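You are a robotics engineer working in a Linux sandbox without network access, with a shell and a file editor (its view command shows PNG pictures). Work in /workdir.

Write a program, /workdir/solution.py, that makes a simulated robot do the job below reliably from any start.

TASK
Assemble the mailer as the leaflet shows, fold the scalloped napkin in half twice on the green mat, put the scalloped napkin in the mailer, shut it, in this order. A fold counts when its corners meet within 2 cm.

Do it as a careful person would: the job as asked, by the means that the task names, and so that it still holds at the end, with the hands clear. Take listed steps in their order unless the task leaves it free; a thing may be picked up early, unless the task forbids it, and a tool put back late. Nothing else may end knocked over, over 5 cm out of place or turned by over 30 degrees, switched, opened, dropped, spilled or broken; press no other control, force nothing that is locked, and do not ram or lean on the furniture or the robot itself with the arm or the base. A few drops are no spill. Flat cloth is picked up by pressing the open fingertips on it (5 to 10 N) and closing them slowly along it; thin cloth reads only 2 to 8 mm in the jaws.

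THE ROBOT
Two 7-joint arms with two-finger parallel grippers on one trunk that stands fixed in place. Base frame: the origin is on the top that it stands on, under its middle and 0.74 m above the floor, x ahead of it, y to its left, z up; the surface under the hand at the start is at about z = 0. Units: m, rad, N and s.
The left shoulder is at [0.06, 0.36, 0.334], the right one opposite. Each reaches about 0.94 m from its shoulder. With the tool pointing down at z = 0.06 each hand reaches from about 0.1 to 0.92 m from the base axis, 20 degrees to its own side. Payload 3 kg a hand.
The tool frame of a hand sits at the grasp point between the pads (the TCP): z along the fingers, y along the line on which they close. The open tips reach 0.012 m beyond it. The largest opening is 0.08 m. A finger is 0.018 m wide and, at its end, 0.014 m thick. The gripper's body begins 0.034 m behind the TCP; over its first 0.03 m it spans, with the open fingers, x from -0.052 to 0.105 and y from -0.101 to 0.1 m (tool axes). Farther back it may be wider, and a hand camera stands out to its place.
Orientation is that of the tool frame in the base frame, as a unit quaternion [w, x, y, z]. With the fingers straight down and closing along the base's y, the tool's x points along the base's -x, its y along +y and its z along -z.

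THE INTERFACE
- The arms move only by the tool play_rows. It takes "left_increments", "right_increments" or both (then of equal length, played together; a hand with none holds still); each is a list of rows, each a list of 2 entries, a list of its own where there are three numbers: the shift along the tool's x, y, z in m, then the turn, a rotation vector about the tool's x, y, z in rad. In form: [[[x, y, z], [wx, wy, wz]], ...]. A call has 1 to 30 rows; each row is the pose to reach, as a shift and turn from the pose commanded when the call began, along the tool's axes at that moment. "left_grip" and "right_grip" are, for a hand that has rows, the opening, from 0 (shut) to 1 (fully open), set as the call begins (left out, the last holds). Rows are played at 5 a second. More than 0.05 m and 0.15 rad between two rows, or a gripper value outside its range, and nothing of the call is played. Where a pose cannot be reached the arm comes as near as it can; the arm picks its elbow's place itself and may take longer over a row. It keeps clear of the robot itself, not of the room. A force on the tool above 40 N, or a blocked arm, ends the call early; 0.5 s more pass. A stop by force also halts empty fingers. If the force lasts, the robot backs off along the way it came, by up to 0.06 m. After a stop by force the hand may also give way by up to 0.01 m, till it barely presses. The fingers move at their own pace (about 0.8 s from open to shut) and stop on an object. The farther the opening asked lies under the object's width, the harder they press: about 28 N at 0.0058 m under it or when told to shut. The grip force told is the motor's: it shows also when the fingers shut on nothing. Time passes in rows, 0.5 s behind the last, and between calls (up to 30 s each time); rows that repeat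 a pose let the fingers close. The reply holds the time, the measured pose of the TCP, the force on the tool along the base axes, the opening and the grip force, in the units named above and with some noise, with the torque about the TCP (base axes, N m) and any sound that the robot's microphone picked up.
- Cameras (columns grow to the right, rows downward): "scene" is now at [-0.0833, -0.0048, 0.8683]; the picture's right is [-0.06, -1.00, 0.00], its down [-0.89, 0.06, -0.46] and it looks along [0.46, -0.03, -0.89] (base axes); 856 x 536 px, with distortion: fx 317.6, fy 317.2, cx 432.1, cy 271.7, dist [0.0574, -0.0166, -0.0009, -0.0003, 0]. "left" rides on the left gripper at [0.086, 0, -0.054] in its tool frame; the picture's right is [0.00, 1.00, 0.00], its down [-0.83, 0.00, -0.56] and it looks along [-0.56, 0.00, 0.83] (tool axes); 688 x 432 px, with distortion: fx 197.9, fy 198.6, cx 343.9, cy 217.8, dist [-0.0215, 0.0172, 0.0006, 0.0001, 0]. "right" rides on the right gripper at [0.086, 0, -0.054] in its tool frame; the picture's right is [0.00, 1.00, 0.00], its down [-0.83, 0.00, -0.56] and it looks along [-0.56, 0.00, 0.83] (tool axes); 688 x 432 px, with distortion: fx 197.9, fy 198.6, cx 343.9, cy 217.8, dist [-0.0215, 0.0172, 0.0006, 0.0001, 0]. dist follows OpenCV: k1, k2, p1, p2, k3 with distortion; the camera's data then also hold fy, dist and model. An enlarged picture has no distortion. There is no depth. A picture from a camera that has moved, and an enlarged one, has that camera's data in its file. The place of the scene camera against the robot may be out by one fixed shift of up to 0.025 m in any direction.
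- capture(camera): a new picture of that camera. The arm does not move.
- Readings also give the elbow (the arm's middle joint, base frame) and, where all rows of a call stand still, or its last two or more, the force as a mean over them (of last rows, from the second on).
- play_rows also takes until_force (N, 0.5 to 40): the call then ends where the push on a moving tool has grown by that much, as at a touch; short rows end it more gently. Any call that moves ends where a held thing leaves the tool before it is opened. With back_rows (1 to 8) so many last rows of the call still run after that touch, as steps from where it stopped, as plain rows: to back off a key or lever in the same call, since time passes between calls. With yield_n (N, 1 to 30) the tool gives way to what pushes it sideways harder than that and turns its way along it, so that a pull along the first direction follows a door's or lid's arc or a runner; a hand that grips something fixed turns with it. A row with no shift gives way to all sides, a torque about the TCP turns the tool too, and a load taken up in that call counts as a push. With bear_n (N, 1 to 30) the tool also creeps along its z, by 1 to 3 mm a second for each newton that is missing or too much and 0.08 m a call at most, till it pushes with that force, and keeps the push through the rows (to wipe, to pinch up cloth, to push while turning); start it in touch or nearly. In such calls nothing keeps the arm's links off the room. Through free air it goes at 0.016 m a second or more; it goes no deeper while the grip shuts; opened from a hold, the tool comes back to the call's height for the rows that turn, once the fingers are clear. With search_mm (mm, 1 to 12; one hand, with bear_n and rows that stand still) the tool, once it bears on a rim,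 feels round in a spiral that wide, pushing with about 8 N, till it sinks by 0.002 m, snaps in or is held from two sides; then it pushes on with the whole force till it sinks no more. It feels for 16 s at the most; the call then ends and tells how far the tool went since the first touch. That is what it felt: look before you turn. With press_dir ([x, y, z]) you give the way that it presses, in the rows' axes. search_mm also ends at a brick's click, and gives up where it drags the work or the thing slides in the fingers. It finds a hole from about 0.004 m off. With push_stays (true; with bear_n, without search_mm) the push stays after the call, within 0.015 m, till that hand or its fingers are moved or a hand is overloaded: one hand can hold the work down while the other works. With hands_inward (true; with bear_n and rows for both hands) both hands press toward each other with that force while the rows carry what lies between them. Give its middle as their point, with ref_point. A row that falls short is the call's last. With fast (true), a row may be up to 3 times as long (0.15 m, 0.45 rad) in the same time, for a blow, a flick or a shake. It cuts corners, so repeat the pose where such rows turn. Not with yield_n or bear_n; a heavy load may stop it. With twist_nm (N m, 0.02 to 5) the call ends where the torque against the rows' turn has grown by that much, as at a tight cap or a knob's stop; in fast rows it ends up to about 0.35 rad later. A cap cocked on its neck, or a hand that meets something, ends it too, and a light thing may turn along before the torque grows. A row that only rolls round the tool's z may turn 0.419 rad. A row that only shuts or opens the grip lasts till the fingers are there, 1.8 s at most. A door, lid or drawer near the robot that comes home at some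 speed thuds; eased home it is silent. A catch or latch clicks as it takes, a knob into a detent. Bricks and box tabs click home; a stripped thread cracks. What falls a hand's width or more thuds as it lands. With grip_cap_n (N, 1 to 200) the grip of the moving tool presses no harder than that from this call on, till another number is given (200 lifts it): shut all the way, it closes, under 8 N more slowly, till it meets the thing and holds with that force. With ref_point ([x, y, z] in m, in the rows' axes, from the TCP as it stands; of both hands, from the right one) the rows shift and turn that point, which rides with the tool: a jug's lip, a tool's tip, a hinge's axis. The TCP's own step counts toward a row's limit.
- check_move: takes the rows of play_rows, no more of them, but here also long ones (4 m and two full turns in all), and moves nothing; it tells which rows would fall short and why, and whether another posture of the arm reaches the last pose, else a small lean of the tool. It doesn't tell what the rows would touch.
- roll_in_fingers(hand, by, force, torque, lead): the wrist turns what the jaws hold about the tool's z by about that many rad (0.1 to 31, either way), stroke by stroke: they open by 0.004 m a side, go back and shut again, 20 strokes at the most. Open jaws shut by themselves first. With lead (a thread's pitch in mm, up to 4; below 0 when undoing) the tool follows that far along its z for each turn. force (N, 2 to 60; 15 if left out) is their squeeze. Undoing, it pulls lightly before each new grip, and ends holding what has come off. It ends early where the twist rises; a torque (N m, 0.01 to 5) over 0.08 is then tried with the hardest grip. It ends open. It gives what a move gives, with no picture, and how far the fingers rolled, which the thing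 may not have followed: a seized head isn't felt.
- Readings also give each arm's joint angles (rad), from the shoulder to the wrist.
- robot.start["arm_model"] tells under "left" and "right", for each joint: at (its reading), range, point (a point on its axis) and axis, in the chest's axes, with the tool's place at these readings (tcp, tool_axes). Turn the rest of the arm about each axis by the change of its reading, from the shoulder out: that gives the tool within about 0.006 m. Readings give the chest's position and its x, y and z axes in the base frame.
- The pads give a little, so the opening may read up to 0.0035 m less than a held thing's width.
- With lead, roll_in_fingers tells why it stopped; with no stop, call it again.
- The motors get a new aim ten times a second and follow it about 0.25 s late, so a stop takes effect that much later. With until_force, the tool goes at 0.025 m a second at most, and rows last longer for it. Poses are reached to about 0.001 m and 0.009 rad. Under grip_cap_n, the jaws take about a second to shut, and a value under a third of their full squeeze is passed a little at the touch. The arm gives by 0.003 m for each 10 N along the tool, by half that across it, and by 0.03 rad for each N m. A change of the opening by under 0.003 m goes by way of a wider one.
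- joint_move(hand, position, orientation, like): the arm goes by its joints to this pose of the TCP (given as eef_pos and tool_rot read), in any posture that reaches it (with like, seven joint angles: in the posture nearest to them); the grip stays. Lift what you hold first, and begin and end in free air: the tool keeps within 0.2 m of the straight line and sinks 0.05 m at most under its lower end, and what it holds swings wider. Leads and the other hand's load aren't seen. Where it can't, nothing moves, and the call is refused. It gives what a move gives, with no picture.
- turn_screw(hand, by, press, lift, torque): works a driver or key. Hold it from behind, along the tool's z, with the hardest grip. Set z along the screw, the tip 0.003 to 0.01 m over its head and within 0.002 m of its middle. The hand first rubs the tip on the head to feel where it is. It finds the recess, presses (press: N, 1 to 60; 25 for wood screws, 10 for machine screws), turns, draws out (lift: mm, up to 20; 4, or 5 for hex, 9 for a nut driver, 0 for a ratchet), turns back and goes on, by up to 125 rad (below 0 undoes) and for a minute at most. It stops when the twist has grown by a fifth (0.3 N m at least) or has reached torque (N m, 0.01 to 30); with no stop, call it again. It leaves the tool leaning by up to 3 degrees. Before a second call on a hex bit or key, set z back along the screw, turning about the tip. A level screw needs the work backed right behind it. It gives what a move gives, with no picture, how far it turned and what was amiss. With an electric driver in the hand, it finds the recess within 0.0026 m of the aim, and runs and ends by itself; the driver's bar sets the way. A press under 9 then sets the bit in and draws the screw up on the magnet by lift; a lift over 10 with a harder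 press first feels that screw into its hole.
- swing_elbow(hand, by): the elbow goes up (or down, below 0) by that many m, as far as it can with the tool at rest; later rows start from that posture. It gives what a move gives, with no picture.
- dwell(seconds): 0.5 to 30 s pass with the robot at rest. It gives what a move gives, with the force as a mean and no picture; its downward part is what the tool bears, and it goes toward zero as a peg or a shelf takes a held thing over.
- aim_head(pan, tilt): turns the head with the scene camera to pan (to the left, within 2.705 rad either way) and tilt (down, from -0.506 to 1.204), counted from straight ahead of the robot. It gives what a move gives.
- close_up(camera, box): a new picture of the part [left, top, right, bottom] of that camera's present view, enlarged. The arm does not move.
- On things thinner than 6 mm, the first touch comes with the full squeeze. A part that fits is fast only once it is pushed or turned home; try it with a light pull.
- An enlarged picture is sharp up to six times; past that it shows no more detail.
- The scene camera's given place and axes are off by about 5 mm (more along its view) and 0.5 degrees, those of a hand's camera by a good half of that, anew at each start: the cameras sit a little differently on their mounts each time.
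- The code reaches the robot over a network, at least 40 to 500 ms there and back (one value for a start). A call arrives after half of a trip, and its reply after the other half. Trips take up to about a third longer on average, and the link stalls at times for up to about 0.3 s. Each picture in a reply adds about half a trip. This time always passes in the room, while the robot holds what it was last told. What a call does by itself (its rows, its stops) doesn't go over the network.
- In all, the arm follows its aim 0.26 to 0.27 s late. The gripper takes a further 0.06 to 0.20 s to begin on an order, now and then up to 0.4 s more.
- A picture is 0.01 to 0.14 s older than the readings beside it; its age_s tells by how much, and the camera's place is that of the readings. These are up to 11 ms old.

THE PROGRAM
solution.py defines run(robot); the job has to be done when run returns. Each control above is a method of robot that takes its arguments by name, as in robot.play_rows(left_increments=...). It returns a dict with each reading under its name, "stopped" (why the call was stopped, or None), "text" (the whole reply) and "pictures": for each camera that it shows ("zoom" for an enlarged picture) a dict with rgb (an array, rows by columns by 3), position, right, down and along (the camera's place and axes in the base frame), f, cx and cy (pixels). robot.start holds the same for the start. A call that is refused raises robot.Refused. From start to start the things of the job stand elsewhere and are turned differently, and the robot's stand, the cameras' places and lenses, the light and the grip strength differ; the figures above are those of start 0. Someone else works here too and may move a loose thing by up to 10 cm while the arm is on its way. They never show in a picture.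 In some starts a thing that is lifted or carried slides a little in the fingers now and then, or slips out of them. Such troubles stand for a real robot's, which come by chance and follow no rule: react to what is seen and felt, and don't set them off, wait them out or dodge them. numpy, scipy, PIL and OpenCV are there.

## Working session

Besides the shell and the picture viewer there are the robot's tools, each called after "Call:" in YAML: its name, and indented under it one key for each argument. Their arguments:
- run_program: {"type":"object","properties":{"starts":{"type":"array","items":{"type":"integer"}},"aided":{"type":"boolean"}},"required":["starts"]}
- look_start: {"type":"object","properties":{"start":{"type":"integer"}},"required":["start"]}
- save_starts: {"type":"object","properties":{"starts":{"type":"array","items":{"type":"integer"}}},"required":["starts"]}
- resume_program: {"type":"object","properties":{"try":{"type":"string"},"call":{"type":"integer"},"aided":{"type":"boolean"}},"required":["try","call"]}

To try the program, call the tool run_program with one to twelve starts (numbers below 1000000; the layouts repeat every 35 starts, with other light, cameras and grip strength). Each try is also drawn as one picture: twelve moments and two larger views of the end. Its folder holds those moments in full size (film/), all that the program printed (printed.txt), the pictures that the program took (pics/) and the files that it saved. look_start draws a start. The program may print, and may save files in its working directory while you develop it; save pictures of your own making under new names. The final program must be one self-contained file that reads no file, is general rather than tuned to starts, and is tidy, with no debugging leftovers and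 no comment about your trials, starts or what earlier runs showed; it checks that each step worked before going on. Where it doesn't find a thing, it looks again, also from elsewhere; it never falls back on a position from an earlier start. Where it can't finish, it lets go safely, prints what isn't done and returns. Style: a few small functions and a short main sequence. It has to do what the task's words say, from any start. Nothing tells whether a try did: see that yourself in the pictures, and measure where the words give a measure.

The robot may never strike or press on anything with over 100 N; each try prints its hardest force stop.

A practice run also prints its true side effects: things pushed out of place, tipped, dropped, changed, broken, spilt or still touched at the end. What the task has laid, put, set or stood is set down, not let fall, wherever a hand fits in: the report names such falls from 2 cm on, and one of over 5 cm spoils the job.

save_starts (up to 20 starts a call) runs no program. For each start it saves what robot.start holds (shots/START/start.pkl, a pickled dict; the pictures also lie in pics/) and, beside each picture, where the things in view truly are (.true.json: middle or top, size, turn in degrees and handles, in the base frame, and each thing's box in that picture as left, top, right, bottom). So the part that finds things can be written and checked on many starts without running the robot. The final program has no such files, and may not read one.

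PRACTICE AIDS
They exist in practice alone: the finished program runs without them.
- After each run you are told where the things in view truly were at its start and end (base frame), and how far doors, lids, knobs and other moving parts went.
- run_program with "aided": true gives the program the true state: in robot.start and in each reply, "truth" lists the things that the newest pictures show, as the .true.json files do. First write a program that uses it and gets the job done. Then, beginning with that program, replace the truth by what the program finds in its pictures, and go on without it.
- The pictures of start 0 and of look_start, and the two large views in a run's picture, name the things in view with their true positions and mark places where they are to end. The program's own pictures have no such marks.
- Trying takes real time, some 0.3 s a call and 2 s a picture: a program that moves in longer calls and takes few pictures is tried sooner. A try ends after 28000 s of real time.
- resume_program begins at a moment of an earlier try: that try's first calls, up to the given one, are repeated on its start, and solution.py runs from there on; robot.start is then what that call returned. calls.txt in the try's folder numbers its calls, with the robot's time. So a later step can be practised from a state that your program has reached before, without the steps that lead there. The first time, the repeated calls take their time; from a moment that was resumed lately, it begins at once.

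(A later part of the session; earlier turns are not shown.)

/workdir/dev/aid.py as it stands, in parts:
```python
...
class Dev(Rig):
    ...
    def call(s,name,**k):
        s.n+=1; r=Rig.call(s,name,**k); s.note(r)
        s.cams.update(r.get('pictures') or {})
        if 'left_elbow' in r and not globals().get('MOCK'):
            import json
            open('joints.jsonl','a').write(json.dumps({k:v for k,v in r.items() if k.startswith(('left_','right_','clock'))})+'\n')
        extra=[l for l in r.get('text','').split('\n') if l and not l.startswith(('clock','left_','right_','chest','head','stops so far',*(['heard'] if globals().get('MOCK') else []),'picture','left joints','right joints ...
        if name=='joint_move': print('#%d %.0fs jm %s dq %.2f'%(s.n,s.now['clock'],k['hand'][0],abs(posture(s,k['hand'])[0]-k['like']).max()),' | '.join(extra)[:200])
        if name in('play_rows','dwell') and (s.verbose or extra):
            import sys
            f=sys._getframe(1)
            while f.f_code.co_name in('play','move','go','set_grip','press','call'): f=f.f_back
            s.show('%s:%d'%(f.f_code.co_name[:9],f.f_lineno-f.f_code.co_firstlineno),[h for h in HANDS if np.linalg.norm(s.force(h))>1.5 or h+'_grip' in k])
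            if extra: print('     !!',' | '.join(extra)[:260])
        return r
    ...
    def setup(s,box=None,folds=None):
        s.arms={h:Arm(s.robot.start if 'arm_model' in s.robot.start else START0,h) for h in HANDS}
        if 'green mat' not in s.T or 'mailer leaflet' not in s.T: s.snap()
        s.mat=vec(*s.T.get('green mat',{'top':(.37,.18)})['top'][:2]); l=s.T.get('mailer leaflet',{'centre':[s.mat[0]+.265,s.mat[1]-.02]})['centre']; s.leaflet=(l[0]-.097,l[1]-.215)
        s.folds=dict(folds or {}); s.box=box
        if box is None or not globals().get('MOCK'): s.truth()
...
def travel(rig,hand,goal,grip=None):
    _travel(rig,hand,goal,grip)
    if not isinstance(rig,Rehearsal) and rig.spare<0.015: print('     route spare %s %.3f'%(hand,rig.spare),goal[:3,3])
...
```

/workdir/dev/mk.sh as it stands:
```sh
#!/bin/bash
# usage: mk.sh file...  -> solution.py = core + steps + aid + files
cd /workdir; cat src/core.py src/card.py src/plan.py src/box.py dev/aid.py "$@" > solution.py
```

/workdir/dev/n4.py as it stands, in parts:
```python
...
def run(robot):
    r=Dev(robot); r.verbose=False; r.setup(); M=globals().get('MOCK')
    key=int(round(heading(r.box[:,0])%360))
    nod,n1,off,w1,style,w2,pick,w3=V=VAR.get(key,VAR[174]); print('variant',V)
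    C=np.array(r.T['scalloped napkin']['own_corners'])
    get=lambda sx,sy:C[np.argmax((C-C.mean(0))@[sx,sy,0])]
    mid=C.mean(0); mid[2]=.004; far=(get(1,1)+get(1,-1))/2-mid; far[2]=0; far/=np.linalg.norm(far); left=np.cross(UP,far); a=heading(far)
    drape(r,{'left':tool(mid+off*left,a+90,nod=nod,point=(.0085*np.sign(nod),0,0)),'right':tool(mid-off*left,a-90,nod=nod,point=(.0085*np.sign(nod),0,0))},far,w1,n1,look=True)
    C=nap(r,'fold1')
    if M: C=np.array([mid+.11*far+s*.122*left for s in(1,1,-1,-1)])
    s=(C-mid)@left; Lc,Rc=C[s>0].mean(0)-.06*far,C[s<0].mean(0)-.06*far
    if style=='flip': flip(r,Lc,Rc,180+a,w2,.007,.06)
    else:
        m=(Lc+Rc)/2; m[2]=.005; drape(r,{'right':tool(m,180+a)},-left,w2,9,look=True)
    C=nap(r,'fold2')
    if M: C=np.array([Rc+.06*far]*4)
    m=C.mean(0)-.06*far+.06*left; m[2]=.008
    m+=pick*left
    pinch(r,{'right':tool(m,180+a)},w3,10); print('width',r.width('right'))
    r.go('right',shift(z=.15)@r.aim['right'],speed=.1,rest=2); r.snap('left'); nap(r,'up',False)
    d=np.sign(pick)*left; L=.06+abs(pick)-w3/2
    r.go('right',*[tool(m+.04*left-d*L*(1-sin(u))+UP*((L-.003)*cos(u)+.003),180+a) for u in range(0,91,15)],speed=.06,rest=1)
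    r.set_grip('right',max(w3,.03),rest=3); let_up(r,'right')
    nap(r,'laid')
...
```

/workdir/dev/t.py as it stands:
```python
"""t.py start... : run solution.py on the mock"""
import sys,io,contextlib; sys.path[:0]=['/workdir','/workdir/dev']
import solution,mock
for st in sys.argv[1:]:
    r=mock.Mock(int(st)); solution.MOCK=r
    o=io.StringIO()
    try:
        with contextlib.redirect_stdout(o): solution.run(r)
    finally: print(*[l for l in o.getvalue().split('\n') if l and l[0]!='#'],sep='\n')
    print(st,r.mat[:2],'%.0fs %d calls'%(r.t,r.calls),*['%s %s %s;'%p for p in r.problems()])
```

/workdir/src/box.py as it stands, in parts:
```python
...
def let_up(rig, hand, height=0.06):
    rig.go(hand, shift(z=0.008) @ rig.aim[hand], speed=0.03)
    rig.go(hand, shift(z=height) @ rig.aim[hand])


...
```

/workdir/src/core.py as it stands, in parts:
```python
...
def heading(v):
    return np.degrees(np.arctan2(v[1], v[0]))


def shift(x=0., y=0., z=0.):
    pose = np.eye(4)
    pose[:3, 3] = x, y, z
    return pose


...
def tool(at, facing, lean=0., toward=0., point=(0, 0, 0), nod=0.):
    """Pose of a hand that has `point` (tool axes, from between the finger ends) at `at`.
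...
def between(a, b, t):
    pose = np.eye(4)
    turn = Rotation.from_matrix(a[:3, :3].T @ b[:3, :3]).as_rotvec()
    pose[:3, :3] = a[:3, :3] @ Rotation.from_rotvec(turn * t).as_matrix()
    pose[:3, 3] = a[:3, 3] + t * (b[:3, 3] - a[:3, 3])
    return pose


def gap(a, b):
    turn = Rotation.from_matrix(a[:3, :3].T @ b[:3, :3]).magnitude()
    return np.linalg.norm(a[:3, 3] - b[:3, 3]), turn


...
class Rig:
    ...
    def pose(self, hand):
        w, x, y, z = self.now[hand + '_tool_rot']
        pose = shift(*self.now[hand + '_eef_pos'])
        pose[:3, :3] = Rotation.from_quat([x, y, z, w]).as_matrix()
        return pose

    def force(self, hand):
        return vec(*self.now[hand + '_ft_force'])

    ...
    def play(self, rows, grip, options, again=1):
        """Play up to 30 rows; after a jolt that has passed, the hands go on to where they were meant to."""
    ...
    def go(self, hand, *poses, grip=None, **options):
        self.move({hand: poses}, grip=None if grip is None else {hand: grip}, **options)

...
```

Call:
run_program:
  starts: [0,1,21,25,20]
  aided: true

```text
start 0: the program ran to its end; ended at 21 s after 11 calls; force stops 2, the hardest at 40 N; side effects: post napkin is still touched; picture: runs/055_start0/film.png
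truly, at the start (base frame, m): mailer middle [0.413, -0.335, 0.002], turned 133.0 degrees; scalloped napkin middle [0.366, 0.079, 0.003], its own corners [[0.237, 0.201, 0.004], [0.243, -0.044, 0.004], [0.49, -0.039, 0.004], [0.484, 0.205, 0.004]], 100% lying open; green mat top [0.37, 0.08, 0.003], turned -90.0 degrees; mailer inside top [0.41, -0.338, 0.003], turned 133.0 degrees; mailer leaflet middle [0.647, 0.063, 0.133], turned -90.0 degrees; mailer left outer wall middle [0.497, -0.425, 0.002], turned to 0.0 degrees (shut 90.0, open 0.0); mailer front wall middle [0.494, -0.26, 0.002], turned to 0.0 degrees (shut 90.0, open 0.0); mailer back wall middle [0.332, -0.41, 0.002], turned to -0.0 degrees (shut 90.0, open 0.0); mailer left wall top middle [0.515, -0.445, 0.002], turned to 0.0 degrees (shut 90.0, open 0.0); mailer right outer wall middle [0.33, -0.245, 0.002], turned to 0.0 degrees (shut 90.0, open 0.0); mailer left inner wall middle [0.534, -0.464, 0.002], turned to 0.0 degrees (shut 90.0, open 0.0); mailer left front ear middle [0.584, -0.358, 0.002], turned to -0.0 degrees (shut 90.0, open 0.0); mailer left back ear middle [0.425, -0.507, 0.002], turned to 0.0 degrees (shut 90.0, open 0.0); mailer right wall top middle [0.311, -0.225, 0.002], turned to 0.0 degrees (shut 90.0, open 0.0); mailer right front ear middle [0.402, -0.163, 0.002], turned to -0.0 degrees (shut 90.0, open 0.0); mailer right back ear middle [0.242, -0.312, 0.002], turned to 0.0 degrees (shut 90.0, open 0.0)
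truly, at the end (base frame, m): mailer middle [0.413, -0.335, 0.002], turned 133.0 degrees; scalloped napkin middle [0.366, 0.08, 0.003], its own corners [[0.237, 0.201, 0.004], [0.243, -0.044, 0.004], [0.49, -0.038, 0.004], [0.482, 0.206, 0.004]], 100% lying open; green mat top [0.37, 0.08, 0.003], turned -90.0 degrees; mailer inside top [0.41, -0.338, 0.003], turned 133.0 degrees; mailer right front ear middle [0.402, -0.163, 0.002], turned to -0.0 degrees (shut 90.0, open 0.0); mailer right inner wall middle [0.293, -0.206, 0.002], turned to 0.0 degrees (shut 90.0, open 0.0); round seal middle [0.437, 0.375, 0.05], turned -90.0 degrees; teal hemmed napkin middle [0.294, 0.386, 0.002], its own corners [[0.229, 0.443, 0.001], [0.228, 0.438, 0.002], [0.233, 0.439, 0.003], [0.234, 0.441, 0.003]], 27% lying open; mailer right wall top middle [0.311, -0.225, 0.002], turned to 0.0 degrees (shut 90.0, open 0.0); seal block middle [0.465, 0.375, 0.025], turned -90.0 degrees; mailer right outer wall middle [0.33, -0.245, 0.002], turned to 0.0 degrees (shut 90.0, open 0.0); mailer leaflet middle [0.647, 0.063, 0.133], turned -90.0 degrees; mailer front wall middle [0.494, -0.26, 0.002], turned to 0.0 degrees (shut 90.0, open 0.0); mailer right back ear middle [0.242, -0.312, 0.002], turned to 0.0 degrees (shut 90.0, open 0.0); purple hemmed napkin middle [0.454, 0.531, 0.002], its own corners [[0.391, 0.591, 0.001], [0.39, 0.585, 0.002], [0.395, 0.586, 0.003], [0.396, 0.588, 0.003]], 27% lying open; green hemmed napkin middle [0.289, 0.546, 0.002], its own corners [[0.231, 0.61, 0.001], [0.229, 0.604, 0.002], [0.234, 0.605, 0.003], [0.235, 0.607, 0.003]], 27% lying open
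truly, parts that move: mailer left outer wall turns from 90 (shut) to 0 (open) degrees: 0 at the start, 0 to 0 on the way, 0 at the end; mailer front wall turns from 90 (shut) to 0 (open) degrees: 0 at the start, 0 to 0 on the way, 0 at the end; mailer back wall turns from 90 (shut) to 0 (open) degrees: -0 at the start, -0 to -0 on the way, -0 at the end; mailer left wall top turns from 90 (shut) to 0 (open) degrees: 0 at the start, 0 to 0 on the way, 0 at the end; mailer right outer wall turns from 90 (shut) to 0 (open) degrees: 0 at the start, 0 to 0 on the way, 0 at the end; mailer left inner wall turns from 90 (shut) to 0 (open) degrees: 0 at the start, 0 to 0 on the way, 0 at the end; mailer left front ear turns from 90 (shut) to 0 (open) degrees: -0 at the start, -0 to -0 on the way, -0 at the end; mailer left back ear turns from 90 (shut) to 0 (open) degrees: 0 at the start, 0 to 0 on the way, 0 at the end
variant (15, 4, 0.085, 0.025, 'ridge', 0.03, 0, 0.05)
#2 5s jm l dq 0.09 
     route spare left -0.002 [0.362  0.1607 0.0382]
#5 11s jm r dq 0.04 
l-0.5/-1.0 w24.4 | l-2.0/1.2 w24.4 | #10 18s pinch:8 M=(413,-335,2,133,0) L[-2,1,2] w24
     !! stopped in row 1 (left hand): the force on the tool passed its limit at 40 N (the readings are from after the stop); the commanded pose is now the measured one
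#11 20s pinch:8
     !! stopped in row 2 (left hand): the force on the tool passed its limit at 40 N (the readings are from after the stop); the commanded pose is now the measured one
FAILED a move was stopped: stopped in row 2 (left hand): the force on the tool passed its limit at 40 N (the readings are from after the stop); the commanded pose is now the measured one

start 1: the program ran to its end; ended at 17 s after 11 calls; force stops 2, the hardest at 40 N; side effects: post napkin is still touched; picture: runs/055_start1/film.png
truly, at the start (base frame, m): mailer middle [0.314, -0.428, 0.002], turned 114.0 degrees; scalloped napkin middle [0.366, 0.029, 0.003], its own corners [[0.238, 0.151, 0.004], [0.244, -0.094, 0.004], [0.49, -0.089, 0.004], [0.484, 0.155, 0.004]], 100% lying open; green mat top [0.37, 0.03, 0.003], turned -90.0 degrees; mailer inside top [0.31, -0.429, 0.003], turned 114.0 degrees; mailer leaflet middle [0.628, 0.073, 0.133], turned -91.0 degrees; mailer front wall middle [0.415, -0.384, 0.002], turned to 0.0 degrees (shut 90.0, open 0.0); mailer right outer wall middle [0.265, -0.316, 0.002], turned to 0.0 degrees (shut 90.0, open 0.0); mailer right front ear middle [0.361, -0.261, 0.002], turned to -0.0 degrees (shut 90.0, open 0.0); mailer left outer wall middle [0.363, -0.54, 0.002], turned to 0.0 degrees (shut 90.0, open 0.0); mailer right wall top middle [0.254, -0.29, 0.002], turned to 0.0 degrees (shut 90.0, open 0.0); mailer left front ear middle [0.468, -0.507, 0.002], turned to -0.0 degrees (shut 90.0, open 0.0); mailer back wall middle [0.213, -0.472, 0.002], turned to -0.0 degrees (shut 90.0, open 0.0); mailer left wall top middle [0.374, -0.565, 0.002], turned to 0.0 degrees (shut 90.0, open 0.0); mailer right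 inner wall middle [0.243, -0.266, 0.002], turned to 0.0 degrees (shut 90.0, open 0.0); mailer left inner wall middle [0.385, -0.59, 0.002], turned to 0.0 degrees (shut 90.0, open 0.0); mailer right back ear middle [0.16, -0.349, 0.002], turned to 0.0 degrees (shut 90.0, open 0.0)
truly, at the end (base frame, m): mailer middle [0.314, -0.428, 0.002], turned 114.0 degrees; scalloped napkin middle [0.365, 0.031, 0.003], its own corners [[0.235, 0.151, 0.004], [0.244, -0.094, 0.004], [0.49, -0.086, 0.004], [0.48, 0.159, 0.004]], 100% lying open; green mat top [0.37, 0.03, 0.003], turned -90.0 degrees; mailer inside top [0.31, -0.429, 0.003], turned 114.0 degrees; mailer right front ear middle [0.361, -0.261, 0.002], turned to -0.0 degrees (shut 90.0, open 0.0); round seal middle [0.437, 0.325, 0.05], turned -90.0 degrees; teal hemmed napkin middle [0.294, 0.336, 0.002], its own corners [[0.229, 0.393, 0.001], [0.228, 0.388, 0.002], [0.233, 0.389, 0.003], [0.234, 0.391, 0.003]], 27% lying open; seal block middle [0.465, 0.325, 0.025], turned -90.0 degrees; mailer right inner wall middle [0.243, -0.266, 0.002], turned to 0.0 degrees (shut 90.0, open 0.0); mailer right wall top middle [0.254, -0.29, 0.002], turned to 0.0 degrees (shut 90.0, open 0.0); mailer right outer wall middle [0.265, -0.316, 0.002], turned to 0.0 degrees (shut 90.0, open 0.0); mailer leaflet middle [0.628, 0.073, 0.133], turned -91.0 degrees; mailer front wall middle [0.415, -0.384, 0.002], turned to 0.0 degrees (shut 90.0, open 0.0); mailer right back ear middle [0.16, -0.349, 0.002], turned to 0.0 degrees (shut 90.0, open 0.0); purple hemmed napkin middle [0.454, 0.481, 0.002], its own corners [[0.391, 0.541, 0.001], [0.39, 0.535, 0.002], [0.395, 0.536, 0.003], [0.396, 0.538, 0.003]], 27% lying open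; green hemmed napkin middle [0.289, 0.496, 0.002], its own corners [[0.231, 0.56, 0.001], [0.229, 0.554, 0.002], [0.234, 0.555, 0.003], [0.235, 0.557, 0.003]], 27% lying open
truly, parts that move: mailer front wall turns from 90 (shut) to 0 (open) degrees: 0 at the start, 0 to 0 on the way, 0 at the end; mailer right outer wall turns from 90 (shut) to 0 (open) degrees: 0 at the start, 0 to 0 on the way, 0 at the end; mailer right front ear turns from 90 (shut) to 0 (open) degrees: -0 at the start, -0 to -0 on the way, -0 at the end; mailer left outer wall turns from 90 (shut) to 0 (open) degrees: 0 at the start, 0 to 0 on the way, 0 at the end; mailer right wall top turns from 90 (shut) to 0 (open) degrees: 0 at the start, 0 to 0 on the way, 0 at the end; mailer left front ear turns from 90 (shut) to 0 (open) degrees: -0 at the start, -0 to -0 on the way, -0 at the end; mailer back wall turns from 90 (shut) to 0 (open) degrees: -0 at the start, -0 to -0 on the way, -0 at the end; mailer left wall top turns from 90 (shut) to 0 (open) degrees: 0 at the start, 0 to 0 on the way, 0 at the end
variant (0, 5, 0.105, 0.03, 'ridge', 0.04, 0, 0.08)
#2 5s jm l dq 0.03 
#5 10s jm r dq 0.02 
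l-0.5/2.6 w29.9 | #9 15s pinch:8 M=(314,-428,2,114,0)
     !! stopped in row 4 (left hand): the force on the tool passed its limit at 40 N (the readings are from after the stop); the commanded pose is now the measured one
#11 17s pinch:8 L[2,-1,1] w30
     !! stopped in row 3 (left hand): the force on the tool passed its limit at 40 N (the readings are from after the stop); the commanded pose is now the measured one
FAILED a move was stopped: stopped in row 3 (left hand): the force on the tool passed its limit at 40 N (the readings are from after the stop); the commanded pose is now the measured one

start 21: the program ran to its end; ended at 19 s after 10 calls; force stops 2, the hardest at 40 N; side effects: post napkin is still touched; picture: runs/055_start21/film.png
truly, at the start (base frame, m): mailer middle [0.24, -0.337, 0.002], turned 161.0 degrees; scalloped napkin middle [0.366, 0.079, 0.003], its own corners [[0.237, 0.201, 0.004], [0.243, -0.044, 0.004], [0.49, -0.039, 0.004], [0.484, 0.205, 0.004]], 100% lying open; green mat top [0.37, 0.08, 0.003], turned -90.0 degrees; mailer inside top [0.238, -0.341, 0.003], turned 161.0 degrees; mailer left back ear middle [0.331, -0.484, 0.002], turned to 0.0 degrees (shut 90.0, open 0.0); mailer left inner wall middle [0.407, -0.394, 0.002], turned to 0.0 degrees (shut 90.0, open 0.0); mailer left wall top middle [0.381, -0.386, 0.002], turned to 0.0 degrees (shut 90.0, open 0.0); mailer left outer wall middle [0.355, -0.377, 0.002], turned to 0.0 degrees (shut 90.0, open 0.0); mailer leaflet middle [0.632, 0.108, 0.133], turned -90.0 degrees; mailer left lid wing middle [0.266, -0.584, 0.002], turned to 0.0 degrees (shut 90.0, open 0.0); mailer back wall middle [0.204, -0.442, 0.002], turned to -0.0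 degrees (shut 90.0, open 0.0); mailer left front ear middle [0.402, -0.277, 0.002], turned to -0.0 degrees (shut 90.0, open 0.0); mailer lid middle [0.168, -0.545, 0.002], turned to 0.0 degrees (shut 90.0, open 0.0); mailer front wall middle [0.275, -0.233, 0.002], turned to 0.0 degrees (shut 90.0, open 0.0); mailer right outer wall middle [0.124, -0.297, 0.002], turned to 0.0 degrees (shut 90.0, open 0.0); mailer right wall top middle [0.098, -0.289, 0.002], turned to 0.0 degrees (shut 90.0, open 0.0)
truly, at the end (base frame, m): mailer middle [0.24, -0.337, 0.002], turned 161.0 degrees; scalloped napkin middle [0.366, 0.079, 0.003], its own corners [[0.237, 0.201, 0.004], [0.243, -0.044, 0.004], [0.49, -0.039, 0.004], [0.484, 0.205, 0.004]], 100% lying open; green mat top [0.37, 0.08, 0.003], turned -90.0 degrees; mailer inside top [0.238, -0.341, 0.003], turned 161.0 degrees; round seal middle [0.437, 0.375, 0.05], turned -90.0 degrees; teal hemmed napkin middle [0.294, 0.386, 0.002], its own corners [[0.229, 0.443, 0.001], [0.228, 0.438, 0.002], [0.233, 0.439, 0.003], [0.234, 0.441, 0.003]], 27% lying open; seal block middle [0.465, 0.375, 0.025], turned -90.0 degrees; mailer front wall middle [0.275, -0.233, 0.002], turned to 0.0 degrees (shut 90.0, open 0.0); mailer leaflet middle [0.632, 0.108, 0.133], turned -90.0 degrees; mailer left front ear middle [0.402, -0.277, 0.002], turned to -0.0 degrees (shut 90.0, open 0.0); mailer right front ear middle [0.148, -0.19, 0.002], turned to -0.0 degrees (shut 90.0, open 0.0); mailer left outer wall middle [0.355, -0.377, 0.002], turned to 0.0 degrees (shut 90.0, open 0.0); purple hemmed napkin middle [0.454, 0.531, 0.002], its own corners [[0.391, 0.591, 0.001], [0.39, 0.585, 0.002], [0.395, 0.586, 0.003], [0.396,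 0.588, 0.003]], 27% lying open; mailer right outer wall middle [0.124, -0.297, 0.002], turned to 0.0 degrees (shut 90.0, open 0.0); mailer left wall top middle [0.381, -0.386, 0.002], turned to 0.0 degrees (shut 90.0, open 0.0); green hemmed napkin middle [0.289, 0.546, 0.002], its own corners [[0.231, 0.61, 0.001], [0.229, 0.604, 0.002], [0.234, 0.605, 0.003], [0.235, 0.607, 0.003]], 27% lying open
truly, parts that move: mailer left back ear turns from 90 (shut) to 0 (open) degrees: 0 at the start, 0 to 0 on the way, 0 at the end; mailer left inner wall turns from 90 (shut) to 0 (open) degrees: 0 at the start, 0 to 0 on the way, 0 at the end; mailer left wall top turns from 90 (shut) to 0 (open) degrees: 0 at the start, 0 to 0 on the way, 0 at the end; mailer left outer wall turns from 90 (shut) to 0 (open) degrees: 0 at the start, 0 to 0 on the way, 0 at the end; mailer left lid wing turns from 90 (shut) to 0 (open) degrees: 0 at the start, 0 to 0 on the way, 0 at the end; mailer back wall turns from 90 (shut) to 0 (open) degrees: -0 at the start, -0 to -0 on the way, -0 at the end; mailer left front ear turns from 90 (shut) to 0 (open) degrees: -0 at the start, -0 to -0 on the way, -0 at the end; mailer lid turns from 90 (shut) to 0 (open) degrees: 0 at the start, 0 to 0 on the way, 0 at the end
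variant (10, 5, 0.09, 0.03, 'ridge', 0.05, 0.04, 0.04)
#2 5s jm l dq 0.03 
#5 11s jm r dq 0.04 
#8 15s pinch:4 M=(240,-337,2,161,0)
     !! stopped in row 4 (left hand): the force on the tool passed its limit at 40 N (the readings are from after the stop); the commanded pose is now the measured one
#10 19s pinch:4
     !! stopped in row 5 (left hand): the force on the tool passed its limit at 40 N (the readings are from after the stop); the commanded pose is now the measured one
FAILED a move was stopped: stopped in row 5 (left hand): the force on the tool passed its limit at 40 N (the readings are from after the stop); the commanded pose is now the measured one

start 25: the program ran to its end; ended at 140 s after 66 calls; force stops 0; side effects: none; picture: runs/055_start25/film.png
truly, at the start (base frame, m): mailer middle [0.304, -0.308, 0.002], turned -160.0 degrees; scalloped napkin middle [0.366, 0.079, 0.003], its own corners [[0.237, 0.201, 0.004], [0.243, -0.044, 0.004], [0.49, -0.039, 0.004], [0.484, 0.205, 0.004]], 100% lying open; green mat top [0.37, 0.08, 0.003], turned -90.0 degrees; mailer inside top [0.305, -0.312, 0.003], turned -160.0 degrees; mailer leaflet middle [0.641, 0.123, 0.133], turned -89.0 degrees; mailer left back ear middle [0.467, -0.365, 0.002], turned to 0.0 degrees (shut 90.0, open 0.0); mailer back wall middle [0.342, -0.412, 0.002], turned to -0.0 degrees (shut 90.0, open 0.0); mailer left outer wall middle [0.419, -0.267, 0.002], turned to 0.0 degrees (shut 90.0, open 0.0); mailer left wall top middle [0.445, -0.257, 0.002], turned to 0.0 degrees (shut 90.0, open 0.0); mailer left inner wall middle [0.47, -0.248, 0.002], turned to 0.0 degrees (shut 90.0, open 0.0); mailer left lid wing middle [0.479, -0.484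, 0.002], turned to 0.0 degrees (shut 90.0, open 0.0); mailer lid middle [0.379, -0.515, 0.002], turned to 0.0 degrees (shut 90.0, open 0.0); mailer left front ear middle [0.392, -0.16, 0.002], turned to -0.0 degrees (shut 90.0, open 0.0); mailer front wall middle [0.266, -0.205, 0.002], turned to 0.0 degrees (shut 90.0, open 0.0); mailer right back ear middle [0.215, -0.457, 0.002], turned to 0.0 degrees (shut 90.0, open 0.0); mailer right outer wall middle [0.189, -0.35, 0.002], turned to 0.0 degrees (shut 90.0, open 0.0)
truly, at the end (base frame, m): mailer middle [0.304, -0.308, 0.002], turned -160.0 degrees; scalloped napkin middle [0.395, 0.034, 0.013], its own corners [[0.429, 0.06, 0.004], [0.417, -0.034, 0.004], [0.486, 0.001, 0.004], [0.45, -0.01, 0.004]], 32% lying open; green mat top [0.37, 0.08, 0.003], turned -90.0 degrees; mailer inside top [0.305, -0.312, 0.003], turned -160.0 degrees; mailer left wall top middle [0.445, -0.257, 0.002], turned to 0.0 degrees (shut 90.0, open 0.0); mailer left outer wall middle [0.419, -0.267, 0.002], turned to 0.0 degrees (shut 90.0, open 0.0); mailer left inner wall middle [0.47, -0.248, 0.002], turned to 0.0 degrees (shut 90.0, open 0.0); mailer left front ear middle [0.392, -0.16, 0.002], turned to -0.0 degrees (shut 90.0, open 0.0); round seal middle [0.437, 0.375, 0.05], turned -90.0 degrees; mailer left back ear middle [0.467, -0.365, 0.002], turned to 0.0 degrees (shut 90.0, open 0.0); mailer front wall middle [0.266, -0.205, 0.002], turned to 0.0 degrees (shut 90.0, open 0.0); seal block middle [0.465, 0.375, 0.025], turned -90.0 degrees; teal hemmed napkin middle [0.294, 0.386, 0.002], its own corners [[0.229, 0.443, 0.001], [0.228, 0.438, 0.002], [0.233, 0.439, 0.003], [0.234, 0.441, 0.003]], 27% lying open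; mailer back wall middle [0.342, -0.412, 0.002], turned to -0.0 degrees (shut 90.0, open 0.0); purple hemmed napkin middle [0.454, 0.531, 0.002], its own corners [[0.391, 0.591, 0.001], [0.39, 0.585, 0.002], [0.395, 0.586, 0.003], [0.396, 0.588, 0.003]], 27% lying open; green hemmed napkin middle [0.289, 0.546, 0.002], its own corners [[0.231, 0.61, 0.001], [0.229, 0.604, 0.002], [0.234, 0.605, 0.003], [0.235, 0.607, 0.003]], 27% lying open
truly, parts that move: mailer left back ear turns from 90 (shut) to 0 (open) degrees: 0 at the start, 0 to 0 on the way, 0 at the end; mailer back wall turns from 90 (shut) to 0 (open) degrees: -0 at the start, -0 to -0 on the way, -0 at the end; mailer left outer wall turns from 90 (shut) to 0 (open) degrees: 0 at the start, 0 to 0 on the way, 0 at the end; mailer left wall top turns from 90 (shut) to 0 (open) degrees: 0 at the start, 0 to 0 on the way, 0 at the end; mailer left inner wall turns from 90 (shut) to 0 (open) degrees: 0 at the start, 0 to 0 on the way, 0 at the end; mailer left lid wing turns from 90 (shut) to 0 (open) degrees: 0 at the start, 0 to 0 on the way, 0 at the end; mailer lid turns from 90 (shut) to 0 (open) degrees: 0 at the start, 0 to 0 on the way, 0 at the end; mailer left front ear turns from 90 (shut) to 0 (open) degrees: -0 at the start, -0 to -0 on the way, -0 at the end
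variant (15, 5, 0.085, 0.02, 'ridge', 0.025, 0.05, 0.04)
#2 6s jm l dq 0.02 
#5 12s jm r dq 0.04 
l-0.5/0.9 w19.3 | l-1.7/4.9 w19.3 | l-1.7/4.8 w1.8 | 
r-0.5/1.9 w19.5 | r-1.4/4.0 w19.5 | r-1.7/4.5 w19.6 | r-1.7/2.7 w1.9 | 
#24 61s jm l dq 0.00 
#26 65s jm r dq 0.02 
fold1 [[85, 129, 4], [92, -116, 4], [93, -118, 5], [88, 127, 4]] 0.49 0.021
#29 70s jm r dq 0.01 
r-0.5/-0.1 w24.8 | r-2.6/3.6 w24.7 | r-4.2/6.5 w24.7 | r-5.0/9.4 w24.8 | r-5.0/9.0 w1.6 | 
#43 100s jm r dq 0.01 
fold2 [[60, -26, 4], [57, -122, 4], [125, -82, 4], [92, -98, 5]] 0.32 0.042
#47 106s jm r dq 0.01 
r-0.5/0.1 w39.6 | r-2.6/2.0 w39.7 | r-4.7/5.2 w40.1 | r-6.1/7.7 w40.1 | r-6.8/9.3 w40.1 | r-6.8/9.7 w0.0 | 
width 0.0
up [[59, -20, 4], [47, -114, 4], [116, -79, 4], [80, -90, 4]] 0.32 0.038
#64 138s jm r dq 0.01 
laid [[59, -20, 4], [47, -114, 4], [116, -79, 4], [80, -90, 4]] 0.32 0.038

start 20: the program ran to its end; ended at 16 s after 9 calls; force stops 2, the hardest at 40 N; side effects: post napkin is still touched; picture: runs/055_start20/film.png
truly, at the start (base frame, m): mailer middle [0.293, -0.359, 0.002], turned -87.0 degrees; scalloped napkin middle [0.316, 0.029, 0.003], its own corners [[0.188, 0.151, 0.004], [0.194, -0.094, 0.004], [0.44, -0.089, 0.004], [0.434, 0.155, 0.004]], 100% lying open; green mat top [0.32, 0.03, 0.003], turned -90.0 degrees; mailer inside top [0.297, -0.358, 0.003], turned -87.0 degrees; mailer leaflet middle [0.595, 0.052, 0.133], turned -90.0 degrees; mailer right back ear middle [0.409, -0.487, 0.002], turned to 0.0 degrees (shut 90.0, open 0.0); mailer right lid wing middle [0.523, -0.451, 0.002], turned to 0.0 degrees (shut 90.0, open 0.0); mailer back wall middle [0.403, -0.353, 0.002], turned to -0.0 degrees (shut 90.0, open 0.0);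 mailer right outer wall middle [0.299, -0.481, 0.002], turned to 0.0 degrees (shut 90.0, open 0.0); mailer right wall top middle [0.301, -0.508, 0.002], turned to 0.0 degrees (shut 90.0, open 0.0); mailer lid middle [0.512, -0.347, 0.002], turned to 0.0 degrees (shut 90.0, open 0.0); mailer right inner wall middle [0.302, -0.535, 0.002], turned to 0.0 degrees (shut 90.0, open 0.0); mailer left lid wing middle [0.512, -0.242, 0.002], turned to 0.0 degrees (shut 90.0, open 0.0); mailer left back ear middle [0.395, -0.219, 0.002], turned to 0.0 degrees (shut 90.0, open 0.0); mailer tuck flap middle [0.617, -0.342, 0.002], turned to 0.0 degrees (shut 90.0, open 0.0); mailer left inner wall middle [0.284, -0.182, 0.002], turned to 0.0 degrees (shut 90.0, open 0.0)
truly, at the end (base frame, m): mailer middle [0.293, -0.359, 0.002], turned -87.0 degrees; scalloped napkin middle [0.315, 0.031, 0.003], its own corners [[0.186, 0.152, 0.004], [0.194, -0.093, 0.004], [0.44, -0.087, 0.004], [0.432, 0.158, 0.004]], 100% lying open; green mat top [0.32, 0.03, 0.003], turned -90.0 degrees; mailer inside top [0.297, -0.358, 0.003], turned -87.0 degrees; mailer left inner wall middle [0.284, -0.182, 0.002], turned to 0.0 degrees (shut 90.0, open 0.0); mailer left wall top middle [0.285, -0.209, 0.002], turned to 0.0 degrees (shut 90.0, open 0.0); mailer left outer wall middle [0.287, -0.236, 0.002], turned to 0.0 degrees (shut 90.0, open 0.0); mailer left back ear middle [0.395, -0.219, 0.002], turned to 0.0 degrees (shut 90.0, open 0.0); round seal middle [0.387, 0.325, 0.05], turned -90.0 degrees; mailer left front ear middle [0.177, -0.231, 0.002], turned to -0.0 degrees (shut 90.0, open 0.0); teal hemmed napkin middle [0.244, 0.336, 0.002], its own corners [[0.179, 0.393, 0.001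], [0.178, 0.388, 0.002], [0.183, 0.389, 0.003], [0.184, 0.391, 0.003]], 27% lying open; seal block middle [0.415, 0.325, 0.025], turned -90.0 degrees; mailer left lid wing middle [0.512, -0.242, 0.002], turned to 0.0 degrees (shut 90.0, open 0.0); mailer leaflet middle [0.595, 0.052, 0.133], turned -90.0 degrees; mailer back wall middle [0.403, -0.353, 0.002], turned to -0.0 degrees (shut 90.0, open 0.0); mailer front wall middle [0.183, -0.364, 0.002], turned to 0.0 degrees (shut 90.0, open 0.0)
truly, parts that move: mailer right back ear turns from 90 (shut) to 0 (open) degrees: 0 at the start, 0 to 0 on the way, 0 at the end; mailer right lid wing turns from 90 (shut) to 0 (open) degrees: 0 at the start, 0 to 0 on the way, 0 at the end; mailer back wall turns from 90 (shut) to 0 (open) degrees: -0 at the start, -0 to -0 on the way, -0 at the end; mailer right outer wall turns from 90 (shut) to 0 (open) degrees: 0 at the start, 0 to 0 on the way, 0 at the end; mailer right wall top turns from 90 (shut) to 0 (open) degrees: 0 at the start, 0 to 0 on the way, 0 at the end; mailer lid turns from 90 (shut) to 0 (open) degrees: 0 at the start, 0 to 0 on the way, 0 at the end; mailer right inner wall turns from 90 (shut) to 0 (open) degrees: 0 at the start, 0 to 0 on the way, 0 at the end; mailer left lid wing turns from 90 (shut) to 0 (open) degrees: 0 at the start, 0 to 0 on the way, 0 at the end
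variant (0, 4, 0.1, 0.025, 'flip', 0.04, 0, 0.035)
#2 4s jm l dq 0.01 
#5 10s jm r dq 0.01 
#8 14s pinch:4 M=(293,-359,2,-87,0) L[-1,0,3] w25
     !! stopped in row 5 (left hand): the force on the tool passed its limit at 40 N (the readings are from after the stop); the commanded pose is now the measured one
#9 16s pinch:4
     !! stopped in row 2 (left hand): the force on the tool passed its limit at 40 N (the readings are from after the stop); the commanded pose is now the measured one
FAILED a move was stopped: stopped in row 2 (left hand): the force on the tool passed its limit at 40 N (the readings are from after the stop); the commanded pose is now the measured one
```

```bash
cd /workdir; cat > dev/n5.py <<'E'
def probe(r,hand,at,facing,w,tag,z=.004,**k):
    P=tool((*(r.mat+at),z),facing)
    if gap(P,r.aim[hand])[1]>.5 or gap(P,r.aim[hand])[0]>.15: travel(r,hand,shift(z=.008)@P,w)
    else: r.go(hand,shift(z=.008)@r.aim[hand],shift(z=.008)@P,grip=w,rest=2)
    r.go(hand,shift(z=.002)@P,speed=.05); out=[]
    try:
        for d in (-.0007,-.0022):
            r.play({hand:[between(r.aim[hand],shift(z=d)@P,.5)]+[shift(z=d)@P]*5},{},k,0); out.append(np.round(r.force(hand),0).tolist()+[round(1000*r.pose(hand)[2,3]-12.4,1)])
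    except Failed as e: out.append('STOP '+str(e)[30:42])
    print(tag,hand,at,facing,w,*out)
@guarded
def run(robot):
    r=Dev(robot); r.verbose=False; r.setup(); r.show=lambda *a:None
    key=int(round(heading(r.box[:,0])%360)); h='right'
    travel(r,'left',tool((.4,r.mat[1]+.33,.3),150))
    if key==133:
        for w in (.03,.05,.08): probe(r,h,(-.004,-.09),270,w,'line')
        for w in (.03,.05): probe(r,h,(.04,-.05),270,w,'off')
        probe(r,h,(0,-.143),270,.03,'mat',.003)
        for w in (.03,.05): probe(r,h,(.04,-.05),180,w,'off')
    elif key==273:
        for w in (.08,.06,.04,.02,.012): probe(r,h,(-.004,-.09),270,w,'line')
        for y in (-.1,-.11,-.12): probe(r,h,(-.004,y),270,.03,'line')
    else:
        for w in (.08,.06,.04,.02): probe(r,h,(.09,0),180,w,'line')
        for x in (.10,.11,.116): probe(r,h,(x,0),180,.03,'line')
        probe(r,h,(0,0),180,.03,'centre')
    let_up(r,h)
E
sed -i 's/^            if extra: print(/            if extra and s.verbose is not None: print(/' dev/aid.py; sed -i 's/r.verbose=False/r.verbose=None/' dev/n5.py
dev/mk.sh dev/n5.py; python3 dev/t.py 0 21 20 2>&1 | grep calls | cut -c1-220
```

```text
0 [0.37 0.08] 71s 41 calls
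21 [0.37 0.08] 65s 37 calls
20 [0.32 0.03] 65s 37 calls
```

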